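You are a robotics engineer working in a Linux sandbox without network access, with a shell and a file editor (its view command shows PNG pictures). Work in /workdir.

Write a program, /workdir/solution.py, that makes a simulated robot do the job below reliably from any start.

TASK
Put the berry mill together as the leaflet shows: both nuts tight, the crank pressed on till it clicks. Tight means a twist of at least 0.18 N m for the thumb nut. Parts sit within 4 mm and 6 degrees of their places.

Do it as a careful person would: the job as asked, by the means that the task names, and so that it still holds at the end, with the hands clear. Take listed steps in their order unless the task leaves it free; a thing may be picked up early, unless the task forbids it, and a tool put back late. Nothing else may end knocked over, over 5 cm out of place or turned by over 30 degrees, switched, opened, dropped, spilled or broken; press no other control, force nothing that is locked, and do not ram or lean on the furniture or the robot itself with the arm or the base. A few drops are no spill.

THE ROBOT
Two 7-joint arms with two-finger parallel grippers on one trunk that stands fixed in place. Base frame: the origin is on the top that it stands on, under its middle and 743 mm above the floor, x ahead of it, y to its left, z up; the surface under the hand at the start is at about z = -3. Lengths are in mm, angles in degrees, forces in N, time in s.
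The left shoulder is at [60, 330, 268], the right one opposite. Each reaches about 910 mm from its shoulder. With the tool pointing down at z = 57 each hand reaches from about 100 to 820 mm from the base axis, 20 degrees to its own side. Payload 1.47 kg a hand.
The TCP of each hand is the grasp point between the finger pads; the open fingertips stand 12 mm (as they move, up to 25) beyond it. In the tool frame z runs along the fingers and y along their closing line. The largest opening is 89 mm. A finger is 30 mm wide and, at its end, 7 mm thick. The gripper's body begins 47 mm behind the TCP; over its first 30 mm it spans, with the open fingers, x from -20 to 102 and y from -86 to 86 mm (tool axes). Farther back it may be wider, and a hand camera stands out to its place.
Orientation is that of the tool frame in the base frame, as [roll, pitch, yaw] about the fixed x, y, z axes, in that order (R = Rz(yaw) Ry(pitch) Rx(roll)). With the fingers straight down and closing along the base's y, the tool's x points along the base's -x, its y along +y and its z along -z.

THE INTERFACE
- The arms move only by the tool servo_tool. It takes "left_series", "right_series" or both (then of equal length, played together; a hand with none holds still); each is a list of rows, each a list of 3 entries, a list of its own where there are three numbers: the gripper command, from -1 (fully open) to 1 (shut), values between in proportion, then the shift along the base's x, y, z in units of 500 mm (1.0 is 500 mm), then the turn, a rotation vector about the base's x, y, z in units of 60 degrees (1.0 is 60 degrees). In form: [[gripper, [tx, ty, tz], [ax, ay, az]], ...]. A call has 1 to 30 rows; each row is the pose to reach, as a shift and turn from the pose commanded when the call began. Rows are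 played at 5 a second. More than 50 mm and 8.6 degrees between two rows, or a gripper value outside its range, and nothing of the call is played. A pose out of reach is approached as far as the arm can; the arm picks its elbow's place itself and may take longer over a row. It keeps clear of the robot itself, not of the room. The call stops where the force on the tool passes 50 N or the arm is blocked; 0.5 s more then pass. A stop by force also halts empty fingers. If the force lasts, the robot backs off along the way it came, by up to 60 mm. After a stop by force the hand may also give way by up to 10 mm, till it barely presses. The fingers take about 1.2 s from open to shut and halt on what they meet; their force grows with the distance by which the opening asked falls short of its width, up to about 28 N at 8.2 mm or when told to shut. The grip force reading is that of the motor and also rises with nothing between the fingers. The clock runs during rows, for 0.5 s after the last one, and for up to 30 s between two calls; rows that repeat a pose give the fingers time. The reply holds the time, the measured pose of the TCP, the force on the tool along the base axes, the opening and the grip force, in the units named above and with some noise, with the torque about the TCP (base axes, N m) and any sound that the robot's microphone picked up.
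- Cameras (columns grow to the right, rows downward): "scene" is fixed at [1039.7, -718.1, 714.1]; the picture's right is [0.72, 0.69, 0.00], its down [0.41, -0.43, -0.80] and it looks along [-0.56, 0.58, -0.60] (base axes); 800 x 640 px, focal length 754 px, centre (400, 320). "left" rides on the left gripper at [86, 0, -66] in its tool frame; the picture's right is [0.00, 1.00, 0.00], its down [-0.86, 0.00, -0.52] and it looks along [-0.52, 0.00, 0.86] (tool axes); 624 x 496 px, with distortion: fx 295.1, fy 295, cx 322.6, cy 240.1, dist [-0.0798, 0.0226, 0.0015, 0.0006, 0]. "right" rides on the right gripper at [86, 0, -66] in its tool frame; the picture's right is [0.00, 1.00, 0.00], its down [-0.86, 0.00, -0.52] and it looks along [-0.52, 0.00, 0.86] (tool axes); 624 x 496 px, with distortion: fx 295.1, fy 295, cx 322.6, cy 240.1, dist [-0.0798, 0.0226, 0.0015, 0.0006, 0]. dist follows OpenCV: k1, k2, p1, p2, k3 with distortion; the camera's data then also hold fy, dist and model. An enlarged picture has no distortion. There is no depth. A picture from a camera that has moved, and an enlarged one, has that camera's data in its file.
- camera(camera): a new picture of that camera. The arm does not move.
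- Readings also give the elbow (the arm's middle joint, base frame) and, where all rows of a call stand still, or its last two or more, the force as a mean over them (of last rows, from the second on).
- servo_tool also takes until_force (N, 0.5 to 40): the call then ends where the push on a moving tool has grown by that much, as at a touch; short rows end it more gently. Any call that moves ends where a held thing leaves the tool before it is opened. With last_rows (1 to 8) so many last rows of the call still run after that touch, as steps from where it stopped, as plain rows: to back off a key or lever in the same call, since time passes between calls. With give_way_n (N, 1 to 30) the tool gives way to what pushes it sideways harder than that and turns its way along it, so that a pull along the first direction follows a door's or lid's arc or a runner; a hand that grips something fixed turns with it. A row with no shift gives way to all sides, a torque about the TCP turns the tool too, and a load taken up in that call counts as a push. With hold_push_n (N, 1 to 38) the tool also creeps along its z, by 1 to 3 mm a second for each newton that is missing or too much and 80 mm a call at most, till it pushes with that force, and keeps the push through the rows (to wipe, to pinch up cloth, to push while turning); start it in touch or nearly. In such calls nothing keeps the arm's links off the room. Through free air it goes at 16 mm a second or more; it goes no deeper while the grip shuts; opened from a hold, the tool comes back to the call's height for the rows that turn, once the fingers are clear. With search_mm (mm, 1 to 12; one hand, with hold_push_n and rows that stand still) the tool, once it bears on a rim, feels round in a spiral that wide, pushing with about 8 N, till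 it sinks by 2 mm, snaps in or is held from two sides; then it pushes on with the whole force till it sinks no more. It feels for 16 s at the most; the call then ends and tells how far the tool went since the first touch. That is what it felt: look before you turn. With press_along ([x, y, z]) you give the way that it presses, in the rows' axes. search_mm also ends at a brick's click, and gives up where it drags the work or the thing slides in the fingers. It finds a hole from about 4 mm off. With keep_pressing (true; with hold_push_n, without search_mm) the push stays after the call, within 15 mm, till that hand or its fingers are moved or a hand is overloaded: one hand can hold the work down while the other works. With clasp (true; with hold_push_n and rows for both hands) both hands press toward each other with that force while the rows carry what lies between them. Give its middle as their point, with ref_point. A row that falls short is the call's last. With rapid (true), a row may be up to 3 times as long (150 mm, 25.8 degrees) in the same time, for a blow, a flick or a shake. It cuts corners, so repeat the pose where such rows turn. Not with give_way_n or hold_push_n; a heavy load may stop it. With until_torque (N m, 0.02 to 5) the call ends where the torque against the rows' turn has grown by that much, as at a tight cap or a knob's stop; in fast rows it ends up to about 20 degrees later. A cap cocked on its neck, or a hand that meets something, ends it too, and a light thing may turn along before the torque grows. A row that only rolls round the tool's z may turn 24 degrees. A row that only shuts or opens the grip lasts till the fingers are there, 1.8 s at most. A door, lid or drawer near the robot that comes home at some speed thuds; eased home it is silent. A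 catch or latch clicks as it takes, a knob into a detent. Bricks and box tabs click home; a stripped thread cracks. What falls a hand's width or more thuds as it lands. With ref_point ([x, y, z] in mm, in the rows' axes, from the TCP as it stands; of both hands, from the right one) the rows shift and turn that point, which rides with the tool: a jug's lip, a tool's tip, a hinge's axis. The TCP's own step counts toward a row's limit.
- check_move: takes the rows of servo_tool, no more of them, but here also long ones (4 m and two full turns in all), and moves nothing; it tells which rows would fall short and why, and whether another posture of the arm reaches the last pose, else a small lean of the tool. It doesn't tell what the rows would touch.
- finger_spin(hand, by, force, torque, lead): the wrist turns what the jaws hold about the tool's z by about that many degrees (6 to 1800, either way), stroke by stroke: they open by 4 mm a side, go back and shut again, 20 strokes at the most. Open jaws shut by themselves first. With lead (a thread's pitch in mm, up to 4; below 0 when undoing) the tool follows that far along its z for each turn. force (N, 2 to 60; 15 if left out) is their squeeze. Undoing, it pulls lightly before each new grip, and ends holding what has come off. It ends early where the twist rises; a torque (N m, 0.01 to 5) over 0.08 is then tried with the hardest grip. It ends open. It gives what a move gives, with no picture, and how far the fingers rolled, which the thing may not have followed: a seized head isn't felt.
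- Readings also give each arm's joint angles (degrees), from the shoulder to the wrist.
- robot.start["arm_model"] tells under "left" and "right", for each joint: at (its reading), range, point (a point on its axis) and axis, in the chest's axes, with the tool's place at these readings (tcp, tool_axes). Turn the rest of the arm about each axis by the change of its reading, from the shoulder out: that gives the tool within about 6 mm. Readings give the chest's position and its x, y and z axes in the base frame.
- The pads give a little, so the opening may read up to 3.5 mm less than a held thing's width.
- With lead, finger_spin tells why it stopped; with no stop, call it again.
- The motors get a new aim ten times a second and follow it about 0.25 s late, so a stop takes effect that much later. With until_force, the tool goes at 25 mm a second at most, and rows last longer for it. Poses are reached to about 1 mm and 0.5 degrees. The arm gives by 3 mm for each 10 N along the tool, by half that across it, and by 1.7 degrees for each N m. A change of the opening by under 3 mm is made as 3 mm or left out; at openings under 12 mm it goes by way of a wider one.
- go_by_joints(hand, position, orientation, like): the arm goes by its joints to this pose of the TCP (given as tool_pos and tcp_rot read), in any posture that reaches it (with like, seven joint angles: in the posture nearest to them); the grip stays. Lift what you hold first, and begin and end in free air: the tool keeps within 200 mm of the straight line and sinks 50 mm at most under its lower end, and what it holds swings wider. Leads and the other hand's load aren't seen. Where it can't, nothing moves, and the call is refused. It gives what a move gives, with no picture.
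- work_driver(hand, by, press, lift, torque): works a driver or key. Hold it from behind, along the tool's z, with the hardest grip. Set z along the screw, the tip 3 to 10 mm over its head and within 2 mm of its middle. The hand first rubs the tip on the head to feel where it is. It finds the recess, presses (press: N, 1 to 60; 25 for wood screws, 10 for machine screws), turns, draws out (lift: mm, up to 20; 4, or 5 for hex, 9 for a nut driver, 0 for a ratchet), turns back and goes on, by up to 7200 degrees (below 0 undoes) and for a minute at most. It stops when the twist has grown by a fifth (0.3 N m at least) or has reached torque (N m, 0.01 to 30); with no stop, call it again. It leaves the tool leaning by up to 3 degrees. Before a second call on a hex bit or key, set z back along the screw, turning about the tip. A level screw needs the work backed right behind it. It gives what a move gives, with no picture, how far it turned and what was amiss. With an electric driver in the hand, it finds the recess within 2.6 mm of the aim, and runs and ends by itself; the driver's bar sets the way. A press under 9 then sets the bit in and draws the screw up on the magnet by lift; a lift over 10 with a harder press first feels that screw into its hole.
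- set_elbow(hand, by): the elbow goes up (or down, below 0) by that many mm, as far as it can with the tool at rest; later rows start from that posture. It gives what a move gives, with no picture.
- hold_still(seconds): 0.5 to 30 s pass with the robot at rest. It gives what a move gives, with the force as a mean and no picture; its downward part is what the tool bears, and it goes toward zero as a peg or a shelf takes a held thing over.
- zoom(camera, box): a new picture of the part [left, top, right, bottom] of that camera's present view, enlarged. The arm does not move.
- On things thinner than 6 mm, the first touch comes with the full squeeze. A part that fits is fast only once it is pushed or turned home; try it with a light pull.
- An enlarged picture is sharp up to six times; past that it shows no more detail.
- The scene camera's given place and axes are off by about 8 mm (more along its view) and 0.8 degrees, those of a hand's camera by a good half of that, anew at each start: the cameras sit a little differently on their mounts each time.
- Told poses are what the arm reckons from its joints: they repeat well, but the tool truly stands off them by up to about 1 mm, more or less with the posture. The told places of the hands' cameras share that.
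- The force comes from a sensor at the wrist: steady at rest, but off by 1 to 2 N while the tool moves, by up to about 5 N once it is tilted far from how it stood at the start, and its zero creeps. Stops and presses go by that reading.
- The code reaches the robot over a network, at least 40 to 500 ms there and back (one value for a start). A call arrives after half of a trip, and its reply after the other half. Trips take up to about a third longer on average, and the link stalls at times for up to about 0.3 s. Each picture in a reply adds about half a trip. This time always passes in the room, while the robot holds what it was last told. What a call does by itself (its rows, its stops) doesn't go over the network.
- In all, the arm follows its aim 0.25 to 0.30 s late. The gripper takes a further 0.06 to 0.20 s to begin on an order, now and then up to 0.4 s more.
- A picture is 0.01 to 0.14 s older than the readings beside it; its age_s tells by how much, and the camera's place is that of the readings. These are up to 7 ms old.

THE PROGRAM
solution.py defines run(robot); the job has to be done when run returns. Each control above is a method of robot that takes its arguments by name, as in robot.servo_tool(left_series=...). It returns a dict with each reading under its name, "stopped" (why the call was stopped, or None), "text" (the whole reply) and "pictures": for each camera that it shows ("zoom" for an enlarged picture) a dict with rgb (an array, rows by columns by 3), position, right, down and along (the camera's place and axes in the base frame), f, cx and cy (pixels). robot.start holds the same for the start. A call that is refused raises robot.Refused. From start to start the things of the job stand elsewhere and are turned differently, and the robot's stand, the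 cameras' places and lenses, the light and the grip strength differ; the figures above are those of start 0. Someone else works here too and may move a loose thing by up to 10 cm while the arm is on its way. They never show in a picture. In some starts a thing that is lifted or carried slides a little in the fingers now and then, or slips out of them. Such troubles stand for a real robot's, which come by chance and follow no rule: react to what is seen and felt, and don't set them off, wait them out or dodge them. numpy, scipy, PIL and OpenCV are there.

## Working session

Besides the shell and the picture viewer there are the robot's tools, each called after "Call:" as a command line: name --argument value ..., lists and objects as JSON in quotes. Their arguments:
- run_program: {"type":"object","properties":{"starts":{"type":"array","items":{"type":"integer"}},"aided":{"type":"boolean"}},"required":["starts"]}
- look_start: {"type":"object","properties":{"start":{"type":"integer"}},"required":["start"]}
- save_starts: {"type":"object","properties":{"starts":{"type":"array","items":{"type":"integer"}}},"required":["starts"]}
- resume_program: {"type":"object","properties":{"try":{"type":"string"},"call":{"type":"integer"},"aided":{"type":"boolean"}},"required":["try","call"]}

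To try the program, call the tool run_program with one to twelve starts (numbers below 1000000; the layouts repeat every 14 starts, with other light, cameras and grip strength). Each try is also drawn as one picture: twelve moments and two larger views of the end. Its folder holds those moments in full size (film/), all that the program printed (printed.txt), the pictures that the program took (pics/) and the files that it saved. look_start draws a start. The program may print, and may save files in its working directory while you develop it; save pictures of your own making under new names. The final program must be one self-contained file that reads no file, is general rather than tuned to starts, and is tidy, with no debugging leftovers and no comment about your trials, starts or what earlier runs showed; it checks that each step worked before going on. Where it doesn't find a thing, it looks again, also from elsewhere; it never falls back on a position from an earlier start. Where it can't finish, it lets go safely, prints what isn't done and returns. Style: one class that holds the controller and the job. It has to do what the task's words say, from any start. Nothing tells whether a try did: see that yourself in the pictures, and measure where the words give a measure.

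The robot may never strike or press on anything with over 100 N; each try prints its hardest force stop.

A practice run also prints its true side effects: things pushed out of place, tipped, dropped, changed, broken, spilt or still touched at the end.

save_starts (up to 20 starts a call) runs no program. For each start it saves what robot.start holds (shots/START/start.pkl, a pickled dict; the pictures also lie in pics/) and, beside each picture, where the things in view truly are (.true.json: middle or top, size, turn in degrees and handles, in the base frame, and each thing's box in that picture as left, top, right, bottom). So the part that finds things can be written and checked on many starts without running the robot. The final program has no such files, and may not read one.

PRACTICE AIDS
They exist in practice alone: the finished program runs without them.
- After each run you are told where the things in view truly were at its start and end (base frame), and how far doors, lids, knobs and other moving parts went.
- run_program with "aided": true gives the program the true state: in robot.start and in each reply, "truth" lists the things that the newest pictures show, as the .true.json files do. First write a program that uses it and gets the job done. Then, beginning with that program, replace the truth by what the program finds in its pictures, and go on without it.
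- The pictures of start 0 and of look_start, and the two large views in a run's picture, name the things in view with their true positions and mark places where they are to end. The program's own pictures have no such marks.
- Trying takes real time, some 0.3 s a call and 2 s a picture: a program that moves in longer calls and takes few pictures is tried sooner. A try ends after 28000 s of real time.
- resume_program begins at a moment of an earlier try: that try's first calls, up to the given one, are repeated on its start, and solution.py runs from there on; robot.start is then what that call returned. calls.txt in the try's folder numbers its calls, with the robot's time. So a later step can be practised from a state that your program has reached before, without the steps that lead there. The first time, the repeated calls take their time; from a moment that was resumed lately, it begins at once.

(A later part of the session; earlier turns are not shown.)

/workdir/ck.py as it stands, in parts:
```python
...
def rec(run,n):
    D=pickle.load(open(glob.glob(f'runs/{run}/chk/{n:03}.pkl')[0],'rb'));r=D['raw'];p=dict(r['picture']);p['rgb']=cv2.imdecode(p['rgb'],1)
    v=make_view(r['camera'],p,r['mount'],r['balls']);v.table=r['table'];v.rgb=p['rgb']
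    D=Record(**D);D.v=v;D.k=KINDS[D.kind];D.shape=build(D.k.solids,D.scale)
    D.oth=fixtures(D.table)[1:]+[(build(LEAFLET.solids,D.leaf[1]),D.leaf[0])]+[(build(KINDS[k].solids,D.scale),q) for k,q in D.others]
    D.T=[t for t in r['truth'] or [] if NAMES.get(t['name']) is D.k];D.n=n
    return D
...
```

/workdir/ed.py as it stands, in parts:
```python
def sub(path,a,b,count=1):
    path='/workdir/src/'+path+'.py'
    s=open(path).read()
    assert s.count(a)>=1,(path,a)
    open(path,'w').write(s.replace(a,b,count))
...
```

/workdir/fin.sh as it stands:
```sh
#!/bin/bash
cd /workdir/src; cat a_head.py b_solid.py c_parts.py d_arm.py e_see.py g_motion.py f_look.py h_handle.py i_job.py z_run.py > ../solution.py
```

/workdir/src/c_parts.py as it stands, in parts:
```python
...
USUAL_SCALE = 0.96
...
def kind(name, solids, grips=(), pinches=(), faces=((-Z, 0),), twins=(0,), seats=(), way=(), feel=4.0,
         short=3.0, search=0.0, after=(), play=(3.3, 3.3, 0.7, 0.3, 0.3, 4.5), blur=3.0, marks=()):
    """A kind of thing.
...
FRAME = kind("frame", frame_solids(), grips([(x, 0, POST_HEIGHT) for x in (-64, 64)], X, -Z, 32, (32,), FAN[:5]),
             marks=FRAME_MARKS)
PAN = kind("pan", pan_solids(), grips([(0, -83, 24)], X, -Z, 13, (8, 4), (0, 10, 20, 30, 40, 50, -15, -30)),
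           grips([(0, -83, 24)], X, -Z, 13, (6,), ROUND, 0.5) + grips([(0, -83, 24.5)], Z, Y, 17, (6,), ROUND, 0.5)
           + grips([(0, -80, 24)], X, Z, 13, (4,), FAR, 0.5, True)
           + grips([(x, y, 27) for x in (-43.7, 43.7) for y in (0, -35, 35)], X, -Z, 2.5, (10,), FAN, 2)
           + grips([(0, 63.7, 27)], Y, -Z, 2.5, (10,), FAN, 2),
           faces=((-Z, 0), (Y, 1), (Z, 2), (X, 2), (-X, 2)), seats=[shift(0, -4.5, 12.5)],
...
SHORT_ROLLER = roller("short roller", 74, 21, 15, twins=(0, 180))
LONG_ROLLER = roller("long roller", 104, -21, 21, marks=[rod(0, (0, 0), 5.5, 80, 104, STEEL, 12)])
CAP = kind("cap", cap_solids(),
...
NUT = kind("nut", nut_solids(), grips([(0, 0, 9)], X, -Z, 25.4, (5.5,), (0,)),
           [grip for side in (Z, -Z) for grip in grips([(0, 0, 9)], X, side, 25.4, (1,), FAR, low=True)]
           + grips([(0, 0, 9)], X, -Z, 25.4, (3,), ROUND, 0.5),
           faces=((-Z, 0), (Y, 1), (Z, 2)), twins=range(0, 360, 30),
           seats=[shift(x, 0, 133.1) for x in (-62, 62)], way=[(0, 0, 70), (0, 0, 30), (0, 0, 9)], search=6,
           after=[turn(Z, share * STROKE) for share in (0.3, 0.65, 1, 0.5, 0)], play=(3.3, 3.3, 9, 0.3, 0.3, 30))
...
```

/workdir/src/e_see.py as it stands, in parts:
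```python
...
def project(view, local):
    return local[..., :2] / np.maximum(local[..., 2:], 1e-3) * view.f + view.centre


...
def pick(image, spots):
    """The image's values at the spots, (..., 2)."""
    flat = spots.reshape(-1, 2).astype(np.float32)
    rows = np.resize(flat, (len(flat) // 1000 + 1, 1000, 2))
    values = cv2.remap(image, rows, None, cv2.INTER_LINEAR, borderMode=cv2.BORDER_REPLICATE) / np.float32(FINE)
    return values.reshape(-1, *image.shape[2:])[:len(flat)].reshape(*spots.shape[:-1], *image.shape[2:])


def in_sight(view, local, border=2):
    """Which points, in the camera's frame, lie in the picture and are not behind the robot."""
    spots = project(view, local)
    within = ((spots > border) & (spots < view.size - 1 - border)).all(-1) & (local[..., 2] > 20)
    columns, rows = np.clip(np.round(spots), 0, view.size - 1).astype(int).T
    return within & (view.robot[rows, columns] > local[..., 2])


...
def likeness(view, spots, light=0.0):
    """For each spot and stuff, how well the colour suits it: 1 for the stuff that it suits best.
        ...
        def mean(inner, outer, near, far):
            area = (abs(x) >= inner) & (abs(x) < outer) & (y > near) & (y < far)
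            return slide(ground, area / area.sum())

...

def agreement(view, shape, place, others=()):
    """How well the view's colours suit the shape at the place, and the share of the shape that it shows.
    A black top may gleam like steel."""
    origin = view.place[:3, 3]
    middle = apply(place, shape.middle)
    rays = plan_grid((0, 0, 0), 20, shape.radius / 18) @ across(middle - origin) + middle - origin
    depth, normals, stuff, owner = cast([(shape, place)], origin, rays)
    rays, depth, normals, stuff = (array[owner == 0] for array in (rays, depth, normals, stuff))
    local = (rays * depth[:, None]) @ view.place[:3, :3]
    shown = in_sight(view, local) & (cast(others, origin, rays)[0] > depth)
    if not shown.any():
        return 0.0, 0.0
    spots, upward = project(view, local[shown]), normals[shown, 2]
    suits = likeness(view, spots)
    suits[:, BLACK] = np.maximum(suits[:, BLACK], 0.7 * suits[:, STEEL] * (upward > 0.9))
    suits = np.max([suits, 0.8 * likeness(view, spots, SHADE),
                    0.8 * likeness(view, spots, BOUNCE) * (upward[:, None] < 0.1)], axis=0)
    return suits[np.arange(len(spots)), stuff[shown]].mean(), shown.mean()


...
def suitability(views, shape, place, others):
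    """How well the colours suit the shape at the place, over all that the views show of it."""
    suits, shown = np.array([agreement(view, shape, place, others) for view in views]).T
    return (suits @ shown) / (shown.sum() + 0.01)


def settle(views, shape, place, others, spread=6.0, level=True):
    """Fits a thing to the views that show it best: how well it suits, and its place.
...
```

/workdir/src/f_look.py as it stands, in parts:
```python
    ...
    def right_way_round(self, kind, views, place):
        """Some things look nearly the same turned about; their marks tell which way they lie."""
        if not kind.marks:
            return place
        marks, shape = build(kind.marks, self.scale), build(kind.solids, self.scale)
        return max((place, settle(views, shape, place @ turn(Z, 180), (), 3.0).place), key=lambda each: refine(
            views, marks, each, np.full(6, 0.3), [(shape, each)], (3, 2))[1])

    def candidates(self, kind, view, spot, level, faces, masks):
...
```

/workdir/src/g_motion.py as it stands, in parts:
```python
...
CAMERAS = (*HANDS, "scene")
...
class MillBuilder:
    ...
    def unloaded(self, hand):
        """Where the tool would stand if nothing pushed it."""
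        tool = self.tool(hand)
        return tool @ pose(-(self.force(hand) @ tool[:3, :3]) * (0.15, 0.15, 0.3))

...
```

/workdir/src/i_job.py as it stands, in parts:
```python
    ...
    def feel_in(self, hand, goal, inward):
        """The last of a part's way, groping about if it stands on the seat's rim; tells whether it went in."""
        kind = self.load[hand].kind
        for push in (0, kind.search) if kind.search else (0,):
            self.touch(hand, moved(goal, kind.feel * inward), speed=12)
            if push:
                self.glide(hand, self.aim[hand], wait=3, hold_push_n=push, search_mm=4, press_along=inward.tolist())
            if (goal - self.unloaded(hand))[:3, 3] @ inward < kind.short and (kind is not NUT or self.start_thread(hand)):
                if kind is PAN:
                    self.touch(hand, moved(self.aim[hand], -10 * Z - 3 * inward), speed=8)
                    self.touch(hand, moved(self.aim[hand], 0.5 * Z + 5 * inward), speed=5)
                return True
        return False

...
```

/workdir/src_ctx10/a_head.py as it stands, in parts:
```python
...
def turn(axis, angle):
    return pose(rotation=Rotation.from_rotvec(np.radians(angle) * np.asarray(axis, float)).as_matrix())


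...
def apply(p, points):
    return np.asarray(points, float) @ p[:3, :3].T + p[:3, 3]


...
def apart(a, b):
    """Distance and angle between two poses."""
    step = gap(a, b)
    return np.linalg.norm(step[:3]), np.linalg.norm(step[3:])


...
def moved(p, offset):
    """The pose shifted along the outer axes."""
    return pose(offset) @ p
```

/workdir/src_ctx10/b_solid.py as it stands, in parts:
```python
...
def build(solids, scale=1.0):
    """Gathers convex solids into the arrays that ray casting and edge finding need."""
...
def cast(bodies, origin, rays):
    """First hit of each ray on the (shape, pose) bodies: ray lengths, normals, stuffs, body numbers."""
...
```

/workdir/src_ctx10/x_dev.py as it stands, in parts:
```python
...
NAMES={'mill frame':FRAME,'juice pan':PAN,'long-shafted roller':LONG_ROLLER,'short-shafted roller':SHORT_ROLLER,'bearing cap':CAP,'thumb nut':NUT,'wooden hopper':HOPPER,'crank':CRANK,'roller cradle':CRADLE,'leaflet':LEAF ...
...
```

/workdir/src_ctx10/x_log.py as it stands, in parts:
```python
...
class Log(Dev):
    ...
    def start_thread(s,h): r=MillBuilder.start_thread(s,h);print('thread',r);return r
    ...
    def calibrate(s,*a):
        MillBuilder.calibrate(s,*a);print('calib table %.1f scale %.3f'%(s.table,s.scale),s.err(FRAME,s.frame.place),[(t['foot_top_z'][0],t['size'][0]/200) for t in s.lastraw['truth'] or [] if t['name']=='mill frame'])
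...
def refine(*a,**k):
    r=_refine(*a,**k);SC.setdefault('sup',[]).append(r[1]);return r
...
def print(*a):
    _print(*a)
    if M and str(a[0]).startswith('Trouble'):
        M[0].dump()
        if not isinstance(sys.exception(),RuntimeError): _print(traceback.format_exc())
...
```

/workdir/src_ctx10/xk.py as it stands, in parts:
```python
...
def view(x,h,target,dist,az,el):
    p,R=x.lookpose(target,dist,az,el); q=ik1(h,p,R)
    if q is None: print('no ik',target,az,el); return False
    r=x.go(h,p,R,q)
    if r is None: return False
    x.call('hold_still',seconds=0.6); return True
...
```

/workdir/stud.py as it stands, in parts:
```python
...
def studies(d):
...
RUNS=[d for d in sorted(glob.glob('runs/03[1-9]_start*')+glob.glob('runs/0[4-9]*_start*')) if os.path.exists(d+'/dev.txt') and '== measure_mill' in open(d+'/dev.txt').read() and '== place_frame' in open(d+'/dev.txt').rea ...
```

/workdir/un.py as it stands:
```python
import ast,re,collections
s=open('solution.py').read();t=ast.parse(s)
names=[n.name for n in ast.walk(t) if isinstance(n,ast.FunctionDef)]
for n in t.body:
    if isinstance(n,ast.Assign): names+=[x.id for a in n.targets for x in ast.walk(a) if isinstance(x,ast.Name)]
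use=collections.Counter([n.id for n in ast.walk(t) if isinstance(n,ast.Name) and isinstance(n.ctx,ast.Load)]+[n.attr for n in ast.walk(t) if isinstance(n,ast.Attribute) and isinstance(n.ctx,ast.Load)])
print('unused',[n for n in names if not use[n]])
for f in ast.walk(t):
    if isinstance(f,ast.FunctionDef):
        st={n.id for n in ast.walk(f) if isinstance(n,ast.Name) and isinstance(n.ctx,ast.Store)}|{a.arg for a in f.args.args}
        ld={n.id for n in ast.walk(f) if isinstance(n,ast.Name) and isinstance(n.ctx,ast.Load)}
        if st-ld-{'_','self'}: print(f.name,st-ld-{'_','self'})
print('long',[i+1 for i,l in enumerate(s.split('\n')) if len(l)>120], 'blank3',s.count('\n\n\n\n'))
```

View /workdir/v/a.png

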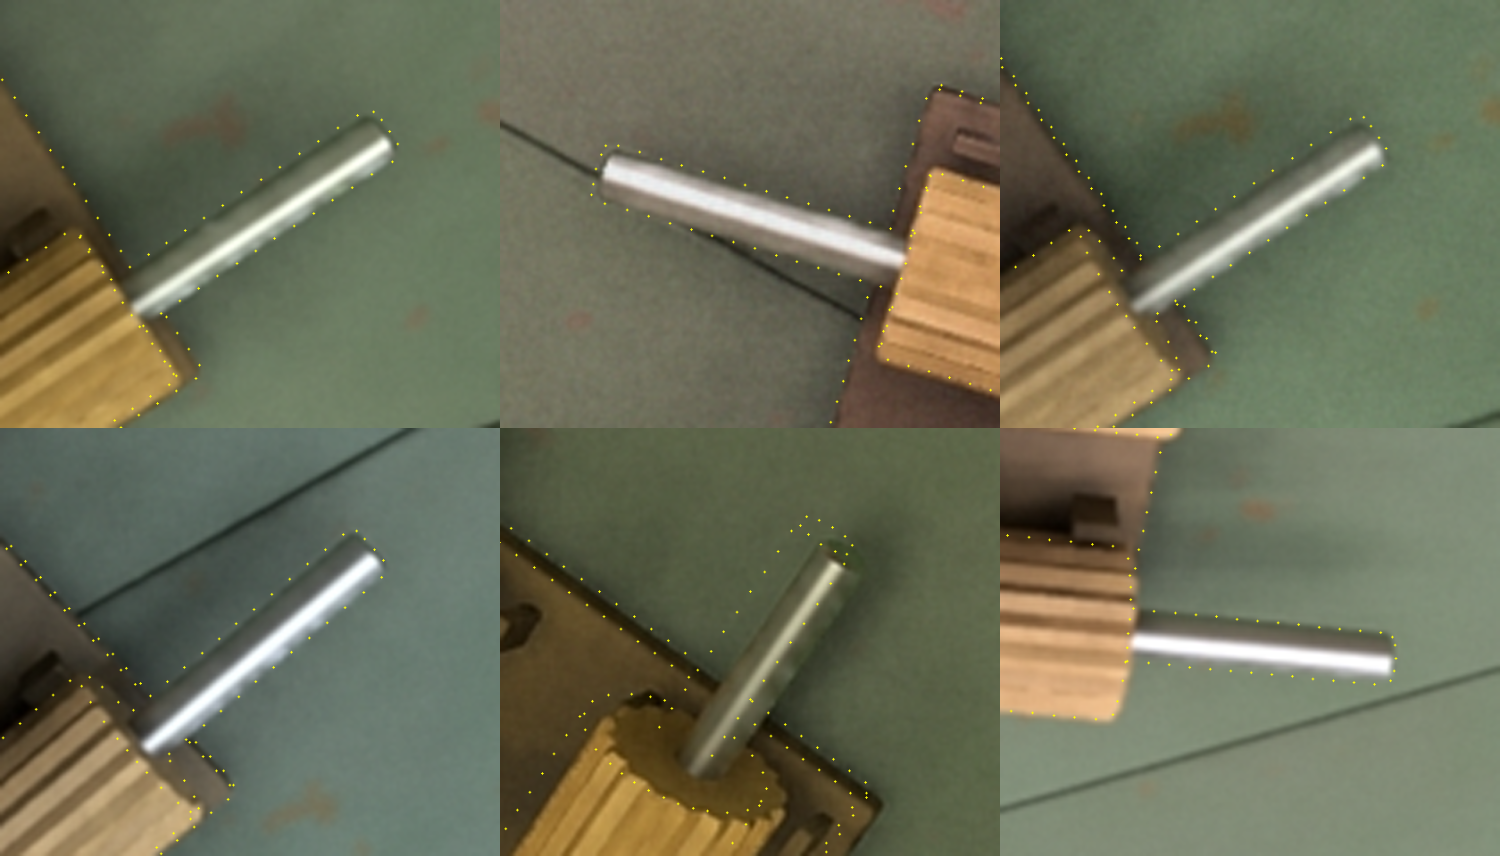

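```bash
cd /workdir && export OMP_NUM_THREADS=1 OPENBLAS_NUM_THREADS=1 && cat src/b_solid.py | sed -n 1,119p && grep -n "close #\|examine #" runs/0[345]*/dev.txt | grep -c "roller"
```

```text
# ----------------------------------------------------------------- solids

TABLE, RED, WOOD, BRASS, BLACK, WHITE, BLUE, STEEL, BROWN, HOLE, ROBOT = range(11)


def prism(outline, axis, low, high, stuff, smooth=False):
    """A convex outline (in the two axes that follow `axis`) drawn out from low to high."""
    outline = np.asarray(outline, float)
    ends = [np.c_[np.full(len(outline), level), outline] for level in (low, high)]
    return Record(corners=np.roll(np.vstack(ends), axis, axis=1), stuff=stuff, smooth=smooth)


def box(x, y, z, stuff):
    return prism([(x[0], y[0]), (x[1], y[0]), (x[1], y[1]), (x[0], y[1])], 2, z[0], z[1], stuff)


def circle(radius, centre=(0, 0), sides=20):
    angle = np.arange(sides) * 2 * np.pi / sides
    return np.c_[np.cos(angle), np.sin(angle)] * radius * (1 + 3.3 / sides ** 2) + centre


def rod(axis, centre, radius, low, high, stuff, sides=20):
    return prism(circle(radius, centre, sides), axis, low, high, stuff, smooth=True)


def build(solids, scale=1.0):
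    """Gathers convex solids into the arrays that ray casting and edge finding need."""
    corners, normals, levels, first, stuff, edges, faces, smooth = ([] for _ in range(8))
    for solid in solids:
        points = solid.corners * scale
        count, base, face = len(points) // 2, len(corners), len(normals)
        first.append(face)
        spans = [(i, (i + 1) % count, i + count) for i in range(count)]
        spans += [(o, o + count // 3, o + 2 * count // 3) for o in (0, count)]
        for a, b, c in spans:
            normal = unit(np.cross(points[b] - points[a], points[c] - points[a]))
            normal *= np.sign(normal @ (points[a] - points.mean(0)))
            normals.append(normal)
            levels.append(normal @ points[a])
            stuff.append(solid.stuff)
        for i in range(count):
            a, b = base + i, base + (i + 1) % count
            edges += [(a, b), (a + count, b + count), (a, a + count)]
            faces += [(face + i, face + count), (face + i, face + count + 1),
                      (face + i, face + (i - 1) % count)]
            smooth += [False, False, solid.smooth]
        corners.extend(points)
    corners = np.array(corners)
    lows, highs = (np.array([end(solid.corners, 0) for solid in solids]) * scale for end in (np.min, np.max))
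    middle = (corners.min(0) + corners.max(0)) / 2
    return Record(corners=corners, normals=np.array(normals), levels=np.array(levels),
                  first=np.array(first), stuff=np.array(stuff), edges=np.array(edges),
                  faces=np.array(faces), smooth=np.array(smooth), lows=lows, highs=highs, middle=middle,
                  radius=np.linalg.norm(corners - middle, axis=1).max())


def cast(bodies, origin, rays):
    """First hit of each ray on the (shape, pose) bodies: ray lengths, normals, stuffs, body numbers."""
    depth, normal = np.full(len(rays), 1e6), np.zeros((len(rays), 3))
    stuff, owner = np.full(len(rays), TABLE), np.full(len(rays), -1)
    for number, (shape, place) in enumerate(bodies):
        start, ways = apply(inverse(place), origin), rays @ place[:3, :3]
        aside = np.linalg.norm(np.cross(unit(ways), shape.middle - start), axis=1)
        near = np.flatnonzero(aside < shape.radius)
        if not len(near):
            continue
        slope = (ways[near] @ shape.normals.T).astype(np.float32)
        slope[slope == 0] = 1e-12
        reach = (shape.levels - shape.normals @ start).astype(np.float32) / slope
        entering = np.where(slope < 0, reach, np.float32(-1e6))
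        enter = np.maximum.reduceat(entering, shape.first, axis=1)
        leave = np.minimum.reduceat(np.where(slope > 0, reach, np.float32(1e6)), shape.first, axis=1)
        enter = np.where((enter < leave) & (enter > 0), enter, np.float32(1e6)).min(1)
        closer = enter < depth[near]
        face = (entering[closer] == enter[closer, None]).argmax(1)
        near = near[closer]
        depth[near], stuff[near], owner[near] = enter[closer], shape.stuff[face], number
        normal[near] = shape.normals[face] @ place[:3, :3].T
    return depth, normal, stuff, owner


def box_distance(points, low, high):
    return np.linalg.norm(np.maximum(np.maximum(low - points, points - high), 0), axis=-1)


def body_gaps(centres, radii, bodies, enough=40.0):
    """Least gap, up to `enough`, between each of n sets of balls and the (shape, pose) bodies."""
    points, radii = centres.reshape(-1, 3), np.tile(radii, len(centres))
    gaps = np.full(len(points), enough)
    for shape, place in bodies:
        local = (points - place[:3, 3]) @ place[:3, :3]
        near = np.flatnonzero(box_distance(local, shape.lows.min(0), shape.highs.max(0)) - radii < gaps)
        for some in np.array_split(near, len(near) // 4000 + 1) if len(near) else ():
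            planes = np.maximum.reduceat(local[some] @ shape.normals.T - shape.levels, shape.first, axis=1)
            boxes = box_distance(local[some, None], shape.lows, shape.highs)
            distance = np.where(planes < 0, planes, np.maximum(planes, boxes)).min(1)
            gaps[some] = np.minimum(gaps[some], distance - radii[some])
    return gaps.reshape(centres.shape[:2]).min(1)


def ball_gaps(centres, radii, others, other_radii):
    """Least gap between each of n sets of balls and other balls (one set, or one for each)."""
    squares = ((centres ** 2).sum(-1)[..., None] - 2 * centres @ others.swapaxes(-1, -2)
               + (others ** 2).sum(-1)[..., None, :])
    return (np.sqrt(np.maximum(squares, 0)) - radii[:, None] - other_radii).min((1, 2))


def bottom(shape, place):
    return apply(place, shape.corners)[:, 2].min()


def skin(shape, spacing=22.0):
    """Points along the edges of a shape, about `spacing` apart."""
    ends = shape.corners[shape.edges]
    points = np.vstack([np.linspace(a, b, int(np.linalg.norm(a - b) / spacing) + 2) for a, b in ends])
    points = points[np.argsort(-np.linalg.norm(points - shape.middle, axis=1))]
    return points[np.unique(np.round(points / spacing * 1.5), axis=0, return_index=True)[1]]


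148
```

```bash
cd /workdir && export OMP_NUM_THREADS=1 OPENBLAS_NUM_THREADS=1 && cat > e1.py <<'E'
from ed import *
sub('e_see','''def agreement(view, shape, place, others=()):
    """How well the view's colours suit the shape at the place, and the share of the shape that it shows.
    A black top may gleam like steel."""
    origin''','''def surface(view, shape, place, others):
    """The spots where the view shows the shape, with their normals and stuffs, and the share that it shows."""
    origin''')
sub('e_see','''    shown = in_sight(view, local) & (cast(others, origin, rays)[0] > depth)
    if not shown.any():
        return 0.0, 0.0
    spots, upward = project(view, local[shown]), normals[shown, 2]
    suits = likeness(view, spots)
''','''    shown = in_sight(view, local) & (cast(others, origin, rays)[0] > 0.9999 * depth)
    return project(view, local[shown]), normals[shown], stuff[shown], shown.sum() / max(len(shown), 1)


def contrast(view, shape, place, others):
    """How much the brightness varies over what the view shows of the shape."""
    spots = surface(view, shape, place, others)[0]
    return pick(view.tint, spots)[:, 2].std() if len(spots) else 0.0


def agreement(view, shape, place, others=()):
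    """How well the view's colours suit the shape at the place, and the share of the shape that it shows.
    A black top may gleam like steel."""
    spots, normals, stuff, shown = surface(view, shape, place, others)
    if not shown:
        return 0.0, 0.0
    suits, upward = likeness(view, spots), normals[:, 2]
''')
sub('e_see','return suits[np.arange(len(spots)), stuff[shown]].mean(), shown.mean()','return suits[np.arange(len(spots)), stuff].mean(), shown')
sub('i_job','''            if (goal - self.unloaded(hand))[:3, 3] @ inward < kind.short and (kind is not NUT or self.start_thread(hand)):
''','''            missing = (goal - self.unloaded(hand))[:3, 3] @ inward
            if missing < kind.short and (kind is not NUT or self.start_thread(hand)):
''')
E
python e1.py && ./mk.sh x_log.py && cat > t92.py <<'E'
exec(open('ck.py').read())
import re
L=[]
for f in sorted(glob.glob('runs/0[345]*/dev.txt')):
    run=f.split('/')[1]
    for m in re.finditer(r'^(close|examine) #(\d+) (rollers|long roller|pan) ',open(f).read(),re.M): L.append((run,int(m[2])))
for run,n in L[int(sys.argv[1])::2]:
    try: D=rec(run,n)
    except Exception as e: continue
    if D.after is None: continue
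    T=[t for t in D.raw['truth'] or [] if NAMES.get(t['name']) is (PAN if D.kind=='pan' else LONG_ROLLER)]
    if not T: continue
    marks=build(D.k.marks,D.scale);P=[D.after,settle([D.v],D.shape,D.after@turn(Z,180),(),3.).place]
    mid=np.array({'rollers':(15,-34.3,26.8),'long roller':(15,0,0),'pan':(0,-13,17)}[D.kind])*D.scale
    e=[np.linalg.norm(apply(p,mid)-T[0]['centre']) for p in P]
    if min(e)>10: continue
    if e[1]<e[0]: P=P[::-1]
    r=[refine([D.v],marks,p,np.full(6,.3),[(D.shape,p)],(3,2))[1] for p in P]
    c=[contrast(D.v,marks,p,[(D.shape,p)]) for p in P]
    a=[agreement(D.v,marks,p,[(D.shape,p)])[0] for p in P]
    print(D.kind.replace(' ','_'),'edge %.2f %.2f con %.2f %.2f col %.2f %.2f'%(*r,*c,*a),'flip' if e[1]<e[0] else '-',run,n,flush=True)
E
(python t92.py 0 > o1.txt & python t92.py 1 > o2.txt; wait); cat o1.txt o2.txt | cut -d' ' -f1 | sort | uniq -c; cat o1.txt o2.txt | grep -c flip; echo worst contrast; cat o1.txt o2.txt | grep roller | awk '{print $6-$7, $0}' | sort -g | head -8; echo worst edge;  cat o1.txt o2.txt | awk '{print $3-$4, $0}' | sort -g | head -14; echo pan; cat o1.txt o2.txt | grep pan | awk '{print $6-$7, $0}' | sort -g | head -3
```

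```text
0
worst contrast
worst edge
panTraceback (most recent call last):
  File "/workdir/t92.py", line 21, in <module>
    print(D.kind.replace(' ','_'),'edge %.2f %.2f con %.2f %.2f col %.2f %.2f'%(*r,*c,*a),'flip' if e[1]<e[0] else '-',run,n,flush=True)
    ~~~~~^^^^^^^^^^^^^^^^^^^^^^^^^^^^^^^^^^^^^^^^^^^^^^^^^^^^^^^^^^^^^^^^^^^^^^^^^^^^^^^^^^^^^^^^^^^^^^^^^^^^^^^^^^^^^^^^^^^^^^^^^^^^^^^
TypeError: print() got an unexpected keyword argument 'flush'
Traceback (most recent call last):
  File "/workdir/t92.py", line 21, in <module>
    print(D.kind.replace(' ','_'),'edge %.2f %.2f con %.2f %.2f col %.2f %.2f'%(*r,*c,*a),'flip' if e[1]<e[0] else '-',run,n,flush=True)
    ~~~~~^^^^^^^^^^^^^^^^^^^^^^^^^^^^^^^^^^^^^^^^^^^^^^^^^^^^^^^^^^^^^^^^^^^^^^^^^^^^^^^^^^^^^^^^^^^^^^^^^^^^^^^^^^^^^^^^^^^^^^^^^^^^^^^
TypeError: print() got an unexpected keyword argument 'flush'
```

```bash
cd /workdir && export OMP_NUM_THREADS=1 OPENBLAS_NUM_THREADS=1 && sed -i '2i print=builtins.print' t92.py && cat > r92.sh <<'E'
(python t92.py 0 > o1.txt & python t92.py 1 > o2.txt; wait); cat o1.txt o2.txt | cut -d' ' -f1 | sort | uniq -c; cat o1.txt o2.txt | grep -c flip; echo worst contrast; cat o1.txt o2.txt | grep roller | awk '{print $6-$7, $0}' | sort -g | head -8; echo worst edge;  cat o1.txt o2.txt | awk '{print $3-$4, $0}' | sort -g | head -14; echo pan; cat o1.txt o2.txt | grep pan | awk '{print $6-$7, $0}' | sort -g | head -3
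E
bash r92.sh
```

```text
     50 long_roller
     78 pan
     58 rollers
11
worst contrast
-0.24 rollers edge 0.58 0.00 con 0.21 0.45 col 0.80 0.35 - 046_start2807 3
-0.22 rollers edge 0.50 0.00 con 0.22 0.44 col 0.79 0.37 - 042_start2807 3
-0.15 rollers edge 0.67 0.00 con 0.29 0.44 col 0.80 0.36 - 039_start203 3
-0.12 long_roller edge 0.00 0.00 con 0.00 0.12 col 0.00 0.06 - 046_start2817 42
-0.02 rollers edge 0.75 0.00 con 0.27 0.29 col 0.93 0.32 - 039_start200 5
0.01 rollers edge 0.75 0.47 con 0.32 0.31 col 0.91 0.46 - 031_start144 3
0.07 rollers edge 0.81 0.00 con 0.33 0.26 col 0.95 0.44 - 048_start2832 3
0.08 rollers edge 0.56 0.00 con 0.36 0.28 col 0.95 0.39 - 046_start2818 3
worst edge
-0.24 pan edge 0.00 0.24 con 0.33 0.22 col 0.98 0.28 - 037_start180 26
0 long_roller edge 0.00 0.00 con 0.00 0.12 col 0.00 0.06 - 046_start2817 42
0 long_roller edge 0.00 0.00 con 0.24 0.04 col 0.76 0.05 - 046_start2817 41
0 long_roller edge 0.00 0.00 con 0.25 0.06 col 0.76 0.39 - 042_start2807 70
0 long_roller edge 0.00 0.00 con 0.25 0.06 col 0.90 0.30 - 042_start2813 56
0 long_roller edge 0.00 0.00 con 0.36 0.01 col 0.88 0.51 - 042_start2807 66
0 long_roller edge 0.00 0.00 con 0.40 0.10 col 0.94 0.46 flip 037_start191 60
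0 pan edge 0.00 0.00 con 0.00 0.43 col 0.00 0.11 - 031_start146 34
0 rollers edge 0.00 0.00 con 0.26 0.01 col 0.65 0.31 flip 037_start151 11
0 rollers edge 0.00 0.00 con 0.31 0.02 col 0.86 0.28 - 039_start201 2
0 rollers edge 0.00 0.00 con 0.33 0.01 col 0.96 0.49 - 048_start2822 3
0 rollers edge 0.00 0.00 con 0.33 0.04 col 0.92 0.59 - 031_start146 14
0 rollers edge 0.00 0.00 con 0.34 0.01 col 0.84 0.36 - 037_start148 3
0 rollers edge 0.00 0.00 con 0.40 0.03 col 0.90 0.34 - 050_start2833 3
pan
-0.43 pan edge 0.00 0.00 con 0.00 0.43 col 0.00 0.11 - 031_start146 34
-0.34 pan edge 1.00 0.00 con 0.08 0.42 col 0.99 0.11 - 031_start146 28
-0.27 pan edge 1.00 0.00 con 0.07 0.34 col 0.99 0.08 - 031_start146 3
```

```bash
cd /workdir && export OMP_NUM_THREADS=1 OPENBLAS_NUM_THREADS=1 && cat o1.txt o2.txt | awk '{print $3-$4+$9-$10, $0}' | sort -g | head -8; echo; cat o1.txt o2.txt | awk '{print $9-$10, $0}' | sort -g | head -5; cat stud.py; cat > e1.py <<'E'
from ed import *
sub('e_see','''def contrast(view, shape, place, others):
    """How much the brightness varies over what the view shows of the shape."""
    spots = surface(view, shape, place, others)[0]
    return pick(view.tint, spots)[:, 2].std() if len(spots) else 0.0


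''','')
sub('e_see','''def surface(view, shape, place, others):
    """The spots where the view shows the shape, with their normals and stuffs, and the share that it shows."""
''','''def agreement(view, shape, place, others=()):
    """How well the view's colours suit the shape at the place, and the share of the shape that it shows.
    A black top may gleam like steel."""
''')
sub('e_see','''    return project(view, local[shown]), normals[shown], stuff[shown], shown.sum() / max(len(shown), 1)


def agreement(view, shape, place, others=()):
    """How well the view's colours suit the shape at the place, and the share of the shape that it shows.
    A black top may gleam like steel."""
    spots, normals, stuff, shown = surface(view, shape, place, others)
    if not shown:
        return 0.0, 0.0
    suits, upward = likeness(view, spots), normals[:, 2]
''','''    if not shown.any():
        return 0.0, 0.0
    spots, upward = project(view, local[shown]), normals[shown, 2]
    suits = likeness(view, spots)
''')
sub('e_see','return suits[np.arange(len(spots)), stuff].mean(), shown','return suits[np.arange(len(spots)), stuff[shown]].mean(), shown.mean()')
sub('f_look','''        return max((place, settle(views, shape, place @ turn(Z, 180), (), 3.0).place), key=lambda each: refine(
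            views, marks, each, np.full(6, 0.3), [(shape, each)], (3, 2))[1])
''','''
        def marked(each):
            support = refine(views, marks, each, np.full(6, 0.3), [(shape, each)], (3, 2))[1]
            suits, shown = np.array([agreement(view, marks, each, [(shape, each)]) for view in views]).T
            return support + (suits - 0.5) @ shown / (shown.sum() + 0.01)

        return max((place, settle(views, shape, place @ turn(Z, 180), (), 3.0).place), key=marked)
''')
E
python e1.py; ./mk.sh x_log.py
cat > t93.py <<'E'
exec(open('stud.py').read())
for d in RUNS[int(sys.argv[1])::2]:
    m,V=studies(d);true=m.frame.place;m.views=[];m.mounts={c:np.eye(4) for c in CAMERAS}
    for v in V: v.place=v.told
    m.frame.shape=build(FRAME.solids,USUAL_SCALE);m.frame.place=moved(true@turn(Z,180),(4,-4,-true[2,3]))
    m.calibrate(V);marks,shape=build(FRAME.marks,m.scale),m.frame.shape
    P=(settle(V,shape,m.frame.place@turn(Z,180),(),3.).place,m.frame.place)
    r=[refine(V,marks,p,np.full(6,.3),[(shape,p)],(3,2))[1] for p in P];c=[suitability(V,marks,p,[(shape,p)]) for p in P]
    print('%.2f edge %.2f %.2f col %.2f %.2f'%(r[0]-r[1]+c[0]-c[1],*r,*c),round(apart(m.right_way_round(FRAME,V,m.frame.place),true)[1]),d[5:],flush=True)
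E
(timeout 550 python t93.py 0 > o3.txt & timeout 550 python t93.py 1 > o4.txt; wait); cat o3.txt o4.txt | wc -l;  cat o3.txt o4.txt | sort -g | head -8
```

```text
-0.11 pan edge 0.00 0.00 con 0.00 0.43 col 0.00 0.11 - 031_start146 34
-0.06 long_roller edge 0.00 0.00 con 0.00 0.12 col 0.00 0.06 - 046_start2817 42
0.33 rollers edge 0.00 0.00 con 0.33 0.04 col 0.92 0.59 - 031_start146 14
0.34 rollers edge 0.00 0.00 con 0.26 0.01 col 0.65 0.31 flip 037_start151 11
0.37 long_roller edge 0.00 0.00 con 0.25 0.06 col 0.76 0.39 - 042_start2807 70
0.37 long_roller edge 0.00 0.00 con 0.36 0.01 col 0.88 0.51 - 042_start2807 66
0.46 pan edge 0.00 0.24 con 0.33 0.22 col 0.98 0.28 - 037_start180 26
0.47 rollers edge 0.00 0.00 con 0.33 0.01 col 0.96 0.49 - 048_start2822 3

-0.11 pan edge 0.00 0.00 con 0.00 0.43 col 0.00 0.11 - 031_start146 34
-0.06 long_roller edge 0.00 0.00 con 0.00 0.12 col 0.00 0.06 - 046_start2817 42
0.12 long_roller edge 0.47 0.00 con 0.15 0.01 col 0.55 0.43 - 042_start2807 58
0.15 long_roller edge 0.47 0.00 con 0.14 0.01 col 0.54 0.39 - 042_start2807 72
0.15 rollers edge 0.53 0.00 con 0.40 0.11 col 0.83 0.68 flip 037_start180 3
exec(open('st.py').read())
import re,glob,os,json,sys
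YAW={0:-68,1:-94,2:94,3:50,4:30,5:-165,7:46,8:8,9:-108,10:106,11:170,12:-85,13:142}
def studies(d):
    L=open(d+'/dev.txt').read().split('\n')
    a=[i for i,l in enumerate(L) if l.startswith('== measure_mill')][0];b=[i for i,l in enumerate(L) if l.startswith('calib')][0]
    c0=int(re.search(r'call (\d+)',L[a])[1]);c1=int(re.match(r' \. (\d+)',next(l for l in L[b:] if l.startswith(' . ')))[1])
    cp=int(re.search(r'call (\d+)',next(l for l in L if l.startswith('== place_frame')))[1])
    sts=[p for p in sorted(glob.glob(d+'/st/*.pkl'),key=lambda p:int(os.path.basename(p)[:-4])) if c1<int(os.path.basename(p)[:-4])<=cp]
    m=state(sts[0])
    zc=[int(l.split()[0]) for l in open(d+'/calls.txt') if 'zoom' in l];pics=sorted(glob.glob(d+'/pics/*_zoom.png'),key=lambda p:int(os.path.basename(p).split('_')[0]))
    ref=[int(l.split()[0]) for l in L if 'REFUSED' in l]
    moves=[(int(k[1]),'left' if k[2]=='l' else 'right',np.array(eval(k[3]),float)) for l in L for k in [re.match(r' \. (\d+) .* ([lr]) \[.* q (\[[^]]*\])',l)] if k]
    out=[]
    for c,p in zip(zc,pics):
        if not c0<c<c1: continue
        q={h:j for n,h,j in moves if n<c};pic=json.load(open(p[:-3]+'json'));pic['rgb']=cv2.imread(p)[...,::-1]
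        h=min(q,key=lambda h:np.linalg.norm((forward(h,q[h])[0]@CAMERA_MOUNT)[:3,3]-pic['position']))
        m.now.update({'left_grip_width':89.,'right_grip_width':89.})
        v=make_view(h,pic,m.mounts[h],np.vstack([m.figure(k,q[k]) for k in q]));v.table=m.table_colour(h);v.rgb=pic['rgb'];out.append(v)
    s=int(d.split('start')[1])
    if s%14 in YAW and abs(wrap(bearing(m.frame.place[:3,0])-YAW[s%14]))>90: m.frame.place=m.frame.place@turn(Z,180)
    return m,out[1::2]
RUNS=[d for d in sorted(glob.glob('runs/03[1-9]_start*')+glob.glob('runs/0[4-9]*_start*')) if os.path.exists(d+'/dev.txt') and '== measure_mill' in open(d+'/dev.txt').read() and '== place_frame' in open(d+'/dev.txt').read()]
53
0.61 edge 0.78 0.33 col 0.94 0.78 0 048_start2822
0.65 edge 0.78 0.30 col 0.89 0.72 0 050_start2836
0.67 edge 0.77 0.21 col 0.92 0.81 0 048_start2830
0.70 edge 0.79 0.28 col 0.92 0.74 0 050_start2822
0.76 edge 0.90 0.22 col 0.91 0.83 0 031_start140
0.76 edge 0.91 0.23 col 0.92 0.84 0 037_start140
0.76 edge 0.97 0.28 col 0.92 0.85 0 042_start2810
0.77 edge 0.88 0.21 col 0.96 0.86 0 031_start144
```

```bash
cd /workdir && export OMP_NUM_THREADS=1 OPENBLAS_NUM_THREADS=1 && cat o3.txt o4.txt | awk '$8>10' ; ./fin.sh && python un.py && ./mk.sh x_log.py && python -c "import solution" && df -h . | tail -1
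```

```text
unused ['run', '__init__']
long [] blank3 0
/dev/vda        252G   14G   68G  17% /
```

Call:
run_program --starts '[2822,2845,2846,2847,2848,2849,2850,2853]' --aided true

```text
start 2822: the program ran to its end; ended at 1080 s after 446 calls; force stops 0; side effects: none; picture: runs/051_start2822/film.png
truly, at the start (base frame, mm): mill frame middle [491.0, -247.0, 66.0], turned 8.0 degrees; juice pan middle [603.0, -43.0, 15.0], turned 129.0 degrees; long-shafted roller middle [277.0, -122.0, 24.0], turned -84.0 degrees; short-shafted roller middle [255.0, -56.0, 24.0], turned -84.0 degrees; bearing cap middle [412.0, -42.0, 12.0], turned -56.0 degrees; bearing cap middle [189.0, 75.0, 12.0], turned 18.0 degrees; wooden hopper middle [912.0, -210.0, 41.0], turned -112.0 degrees; thumb nut middle [329.0, -276.0, 6.0], turned -137.0 degrees; thumb nut middle [540.0, 95.0, 6.0], turned 21.0 degrees; crank middle [851.0, -69.0, 9.0], turned -6.0 degrees; leaflet middle [613.0, 232.0, 127.0], turned -7.0 degrees; roller cradle middle [259.0, -91.0, 8.0], turned 6.0 degrees
truly, at the end (base frame, mm): mill frame middle [485.0, -249.0, 66.0], turned 7.0 degrees; juice pan middle [485.0, -266.0, 29.0], turned 7.0 degrees; long-shafted roller middle [499.0, -267.0, 93.0], turned -83.0 degrees; short-shafted roller middle [482.0, -230.0, 93.0], turned -83.0 degrees; bearing cap middle [427.0, -256.0, 113.0], turned 7.0 degrees; bearing cap middle [542.0, -242.0, 113.0], turned 9.0 degrees; wooden hopper middle [485.0, -250.0, 136.0], turned -173.0 degrees; thumb nut middle [543.0, -242.0, 133.0], turned 2.0 degrees; thumb nut middle [427.0, -256.0, 133.0], turned -180.0 degrees; crank middle [605.0, -254.0, 63.0], turned -84.0 degrees

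start 2845: the program ran to its end; ended at 1170 s after 463 calls; force stops 0; side effects: none; picture: runs/051_start2845/film.png
truly, at the start (base frame, mm): mill frame middle [427.0, 68.0, 59.0], turned 50.0 degrees; juice pan middle [138.0, 161.0, 9.0], turned 24.0 degrees; long-shafted roller middle [545.0, 431.0, 18.0], turned 154.0 degrees; short-shafted roller middle [612.0, 414.0, 18.0], turned 154.0 degrees; bearing cap middle [553.0, 212.0, 5.0], turned 30.0 degrees; bearing cap middle [313.0, 350.0, 5.0], turned -37.0 degrees; wooden hopper middle [95.0, -130.0, 35.0], turned -169.0 degrees; thumb nut middle [571.0, 563.0, 0.0], turned -45.0 degrees; thumb nut middle [689.0, 211.0, 0.0], turned -51.0 degrees; crank middle [229.0, -34.0, 3.0], turned -125.0 degrees; leaflet middle [725.0, 39.0, 118.0], turned -134.0 degrees; roller cradle middle [580.0, 430.0, 2.0], turned -116.0 degrees
truly, at the end (base frame, mm): mill frame middle [419.0, 25.0, 59.0], turned 31.0 degrees; juice pan middle [429.0, 12.0, 23.0], turned 32.0 degrees; long-shafted roller middle [440.0, 15.0, 87.0], turned -59.0 degrees; short-shafted roller middle [409.0, 42.0, 87.0], turned 121.0 degrees; bearing cap middle [369.0, -6.0, 106.0], turned 31.0 degrees; bearing cap middle [469.0, 55.0, 106.0], turned -149.0 degrees; wooden hopper middle [419.0, 25.0, 129.0], turned -148.0 degrees; thumb nut middle [469.0, 56.0, 127.0], turned 0.0 degrees; thumb nut middle [369.0, -5.0, 127.0], turned -6.0 degrees; crank middle [531.0, 69.0, 56.0], turned -70.0 degrees

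start 2846: the program ran to its end; ended at 1023 s after 450 calls; force stops 0; side effects: none; picture: runs/051_start2846/film.png
truly, at the start (base frame, mm): mill frame middle [390.0, -177.0, 69.0], turned 30.0 degrees; juice pan middle [418.0, -416.0, 16.0], turned -27.0 degrees; long-shafted roller middle [140.0, -88.0, 25.0], turned -114.0 degrees; short-shafted roller middle [155.0, -17.0, 25.0], turned -114.0 degrees; bearing cap middle [317.0, 168.0, 13.0], turned -113.0 degrees; bearing cap middle [271.0, -2.0, 13.0], turned 38.0 degrees; wooden hopper middle [565.0, -656.0, 43.0], turned -133.0 degrees; thumb nut middle [292.0, 54.0, 7.0], turned -59.0 degrees; thumb nut middle [218.0, 144.0, 7.0], turned -16.0 degrees; crank middle [511.0, -287.0, 10.0], turned -54.0 degrees; leaflet middle [648.0, -6.0, 129.0], turned -45.0 degrees; roller cradle middle [140.0, -51.0, 9.0], turned -24.0 degrees
truly, at the end (base frame, mm): mill frame middle [388.0, -177.0, 69.0], turned 30.0 degrees; juice pan middle [396.0, -192.0, 31.0], turned 31.0 degrees; long-shafted roller middle [410.0, -188.0, 97.0], turned -60.0 degrees; short-shafted roller middle [379.0, -159.0, 97.0], turned 120.0 degrees; bearing cap middle [440.0, -146.0, 117.0], turned -150.0 degrees; bearing cap middle [336.0, -207.0, 117.0], turned 30.0 degrees; wooden hopper middle [389.0, -177.0, 141.0], turned -150.0 degrees; thumb nut middle [336.0, -208.0, 138.0], turned 31.0 degrees; crank middle [505.0, -133.0, 66.0], turned -62.0 degrees

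start 2847: the program ran to its end; ended at 1133 s after 482 calls; force stops 0; side effects: none; picture: runs/051_start2847/film.png
truly, at the start (base frame, mm): mill frame middle [481.0, 83.0, 67.0], turned -165.0 degrees; juice pan middle [638.0, -198.0, 14.0], turned 61.0 degrees; long-shafted roller middle [237.0, -124.0, 23.0], turned -78.0 degrees; short-shafted roller middle [207.0, -57.0, 23.0], turned -78.0 degrees; bearing cap middle [474.0, -147.0, 10.0], turned -91.0 degrees; bearing cap middle [211.0, 90.0, 10.0], turned 61.0 degrees; wooden hopper middle [900.0, 121.0, 41.0], turned -137.0 degrees; thumb nut middle [424.0, 221.0, 5.0], turned -57.0 degrees; thumb nut middle [280.0, 162.0, 5.0], turned 53.0 degrees; crank middle [695.0, 223.0, 8.0], turned 5.0 degrees; leaflet middle [411.0, 362.0, 134.0], turned 2.0 degrees; roller cradle middle [215.0, -94.0, 7.0], turned 12.0 degrees
truly, at the end (base frame, mm): mill frame middle [572.0, 45.0, 67.0], turned -158.0 degrees; juice pan middle [566.0, 62.0, 29.0], turned -159.0 degrees; long-shafted roller middle [552.0, 60.0, 96.0], turned 112.0 degrees; short-shafted roller middle [579.0, 25.0, 96.0], turned -68.0 degrees; bearing cap middle [629.0, 68.0, 116.0], turned -159.0 degrees; bearing cap middle [515.0, 22.0, 116.0], turned 22.0 degrees; wooden hopper middle [572.0, 47.0, 141.0], turned -158.0 degrees; thumb nut middle [629.0, 68.0, 138.0], turned 177.0 degrees; thumb nut middle [514.0, 22.0, 138.0], turned -30.0 degrees; crank middle [448.0, 19.0, 64.0], turned 109.0 degrees

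start 2848: the program ran to its end; ended at 1170 s after 513 calls; force stops 0; side effects: none; picture: runs/051_start2848/film.png
truly, at the start (base frame, mm): mill frame middle [319.0, 249.0, 61.0], turned 177.0 degrees; juice pan middle [176.0, -64.0, 8.0], turned -81.0 degrees; long-shafted roller middle [215.0, 503.0, 17.0], turned 167.0 degrees; short-shafted roller middle [288.0, 501.0, 17.0], turned 167.0 degrees; bearing cap middle [552.0, 439.0, 4.0], turned -122.0 degrees; wooden hopper middle [427.0, -263.0, 35.0], turned 88.0 degrees; thumb nut middle [312.0, 390.0, -1.0], turned -174.0 degrees; thumb nut middle [410.0, 447.0, -1.0], turned 15.0 degrees; crank middle [383.0, -45.0, 1.0], turned -59.0 degrees; roller cradle middle [251.0, 509.0, 0.0], turned -103.0 degrees; leaflet middle [568.0, 132.0, 131.0], turned -87.0 degrees
truly, at the end (base frame, mm): mill frame middle [323.0, 249.0, 61.0], turned 176.0 degrees; juice pan middle [324.0, 267.0, 23.0], turned 176.0 degrees; long-shafted roller middle [312.0, 271.0, 89.0], turned 86.0 degrees; short-shafted roller middle [320.0, 229.0, 89.0], turned 86.0 degrees; bearing cap middle [384.0, 245.0, 109.0], turned 176.0 degrees; bearing cap middle [263.0, 254.0, 109.0], turned 176.0 degrees; wooden hopper middle [324.0, 249.0, 133.0], turned -4.0 degrees; thumb nut middle [262.0, 254.0, 130.0], turned 145.0 degrees; thumb nut middle [384.0, 245.0, 130.0], turned -29.0 degrees; crank middle [202.0, 279.0, 58.0], turned 86.0 degrees; roller cradle middle [253.0, 509.0, 0.0], turned -104.0 degrees

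start 2849: the program ran to its end; ended at 1401 s after 537 calls; force stops 0; side effects: none; picture: runs/051_start2849/film.png
truly, at the start (base frame, mm): mill frame middle [404.0, 14.0, 68.0], turned 46.0 degrees; juice pan middle [272.0, 144.0, 15.0], turned 46.0 degrees; long-shafted roller middle [507.0, 390.0, 25.0], turned 130.0 degrees; short-shafted roller middle [564.0, 345.0, 25.0], turned 130.0 degrees; bearing cap middle [347.0, 199.0, 12.0], turned 49.0 degrees; bearing cap middle [292.0, 367.0, 12.0], turned 59.0 degrees; wooden hopper middle [139.0, -83.0, 42.0], turned -51.0 degrees; thumb nut middle [519.0, 106.0, 6.0], turned -15.0 degrees; thumb nut middle [682.0, 446.0, 6.0], turned 26.0 degrees; crank middle [274.0, -128.0, 9.0], turned -141.0 degrees; leaflet middle [593.0, -99.0, 135.0], turned -137.0 degrees; roller cradle middle [540.0, 374.0, 8.0], turned -140.0 degrees
truly, at the end (base frame, mm): mill frame middle [357.0, 111.0, 68.0], turned 44.0 degrees; juice pan middle [370.0, 99.0, 30.0], turned 44.0 degrees; long-shafted roller middle [380.0, 105.0, 96.0], turned -46.0 degrees; short-shafted roller middle [343.0, 126.0, 96.0], turned 134.0 degrees; bearing cap middle [313.0, 69.0, 116.0], turned 44.0 degrees; bearing cap middle [401.0, 154.0, 116.0], turned 44.0 degrees; wooden hopper middle [358.0, 111.0, 140.0], turned -136.0 degrees; thumb nut middle [313.0, 69.0, 137.0], turned -83.0 degrees; thumb nut middle [401.0, 153.0, 137.0], turned -145.0 degrees; crank middle [459.0, 181.0, 65.0], turned -55.0 degrees

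start 2850: the program ran to its end; ended at 1558 s after 743 calls; force stops 0; side effects: none; picture: runs/051_start2850/film.png
truly, at the start (base frame, mm): mill frame middle [491.0, -247.0, 66.0], turned 8.0 degrees; juice pan middle [603.0, -43.0, 15.0], turned 129.0 degrees; long-shafted roller middle [277.0, -122.0, 24.0], turned -84.0 degrees; short-shafted roller middle [255.0, -56.0, 24.0], turned -84.0 degrees; bearing cap middle [412.0, -42.0, 12.0], turned -56.0 degrees; bearing cap middle [189.0, 75.0, 12.0], turned 18.0 degrees; wooden hopper middle [912.0, -210.0, 41.0], turned -112.0 degrees; thumb nut middle [329.0, -276.0, 6.0], turned -137.0 degrees; thumb nut middle [540.0, 95.0, 6.0], turned 21.0 degrees; crank middle [851.0, -69.0, 9.0], turned -6.0 degrees; roller cradle middle [259.0, -91.0, 8.0], turned 6.0 degrees; leaflet middle [613.0, 232.0, 127.0], turned -7.0 degrees
truly, at the end (base frame, mm): mill frame middle [486.0, -249.0, 66.0], turned 7.0 degrees; juice pan middle [488.0, -265.0, 29.0], turned 7.0 degrees; long-shafted roller middle [500.0, -267.0, 93.0], turned -83.0 degrees; short-shafted roller middle [485.0, -229.0, 93.0], turned -83.0 degrees; bearing cap middle [428.0, -256.0, 113.0], turned 7.0 degrees; bearing cap middle [544.0, -242.0, 113.0], turned -173.0 degrees; wooden hopper middle [487.0, -249.0, 136.0], turned -174.0 degrees; thumb nut middle [544.0, -242.0, 133.0], turned -9.0 degrees; thumb nut middle [427.0, -256.0, 133.0], turned -178.0 degrees; crank middle [605.0, -253.0, 63.0], turned 136.0 degrees

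start 2853: the program ran to its end; ended at 987 s after 433 calls; force stops 0; side effects: none; picture: runs/051_start2853/film.png
truly, at the start (base frame, mm): mill frame middle [522.0, -68.0, 65.0], turned 170.0 degrees; juice pan middle [556.0, -292.0, 16.0], turned 22.0 degrees; long-shafted roller middle [220.0, -71.0, 25.0], turned -101.0 degrees; short-shafted roller middle [219.0, -3.0, 25.0], turned -101.0 degrees; bearing cap middle [129.0, 129.0, 12.0], turned 151.0 degrees; bearing cap middle [260.0, 133.0, 12.0], turned 110.0 degrees; wooden hopper middle [845.0, -254.0, 41.0], turned 143.0 degrees; thumb nut middle [506.0, 92.0, 7.0], turned -141.0 degrees; thumb nut middle [309.0, -235.0, 7.0], turned -121.0 degrees; crank middle [730.0, -113.0, 10.0], turned 17.0 degrees; leaflet middle [536.0, 246.0, 130.0], turned -21.0 degrees; roller cradle middle [213.0, -38.0, 9.0], turned -11.0 degrees
truly, at the end (base frame, mm): mill frame middle [522.0, -68.0, 65.0], turned 170.0 degrees; juice pan middle [524.0, -52.0, 30.0], turned 170.0 degrees; long-shafted roller middle [514.0, -47.0, 92.0], turned 80.0 degrees; short-shafted roller middle [518.0, -87.0, 92.0], turned -100.0 degrees; bearing cap middle [465.0, -57.0, 111.0], turned 170.0 degrees; bearing cap middle [579.0, -78.0, 111.0], turned 170.0 degrees; wooden hopper middle [523.0, -68.0, 134.0], turned 170.0 degrees; thumb nut middle [579.0, -78.0, 131.0], turned -165.0 degrees; thumb nut middle [466.0, -58.0, 131.0], turned -83.0 degrees; crank middle [411.0, -29.0, 63.0], turned 77.0 degrees
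```

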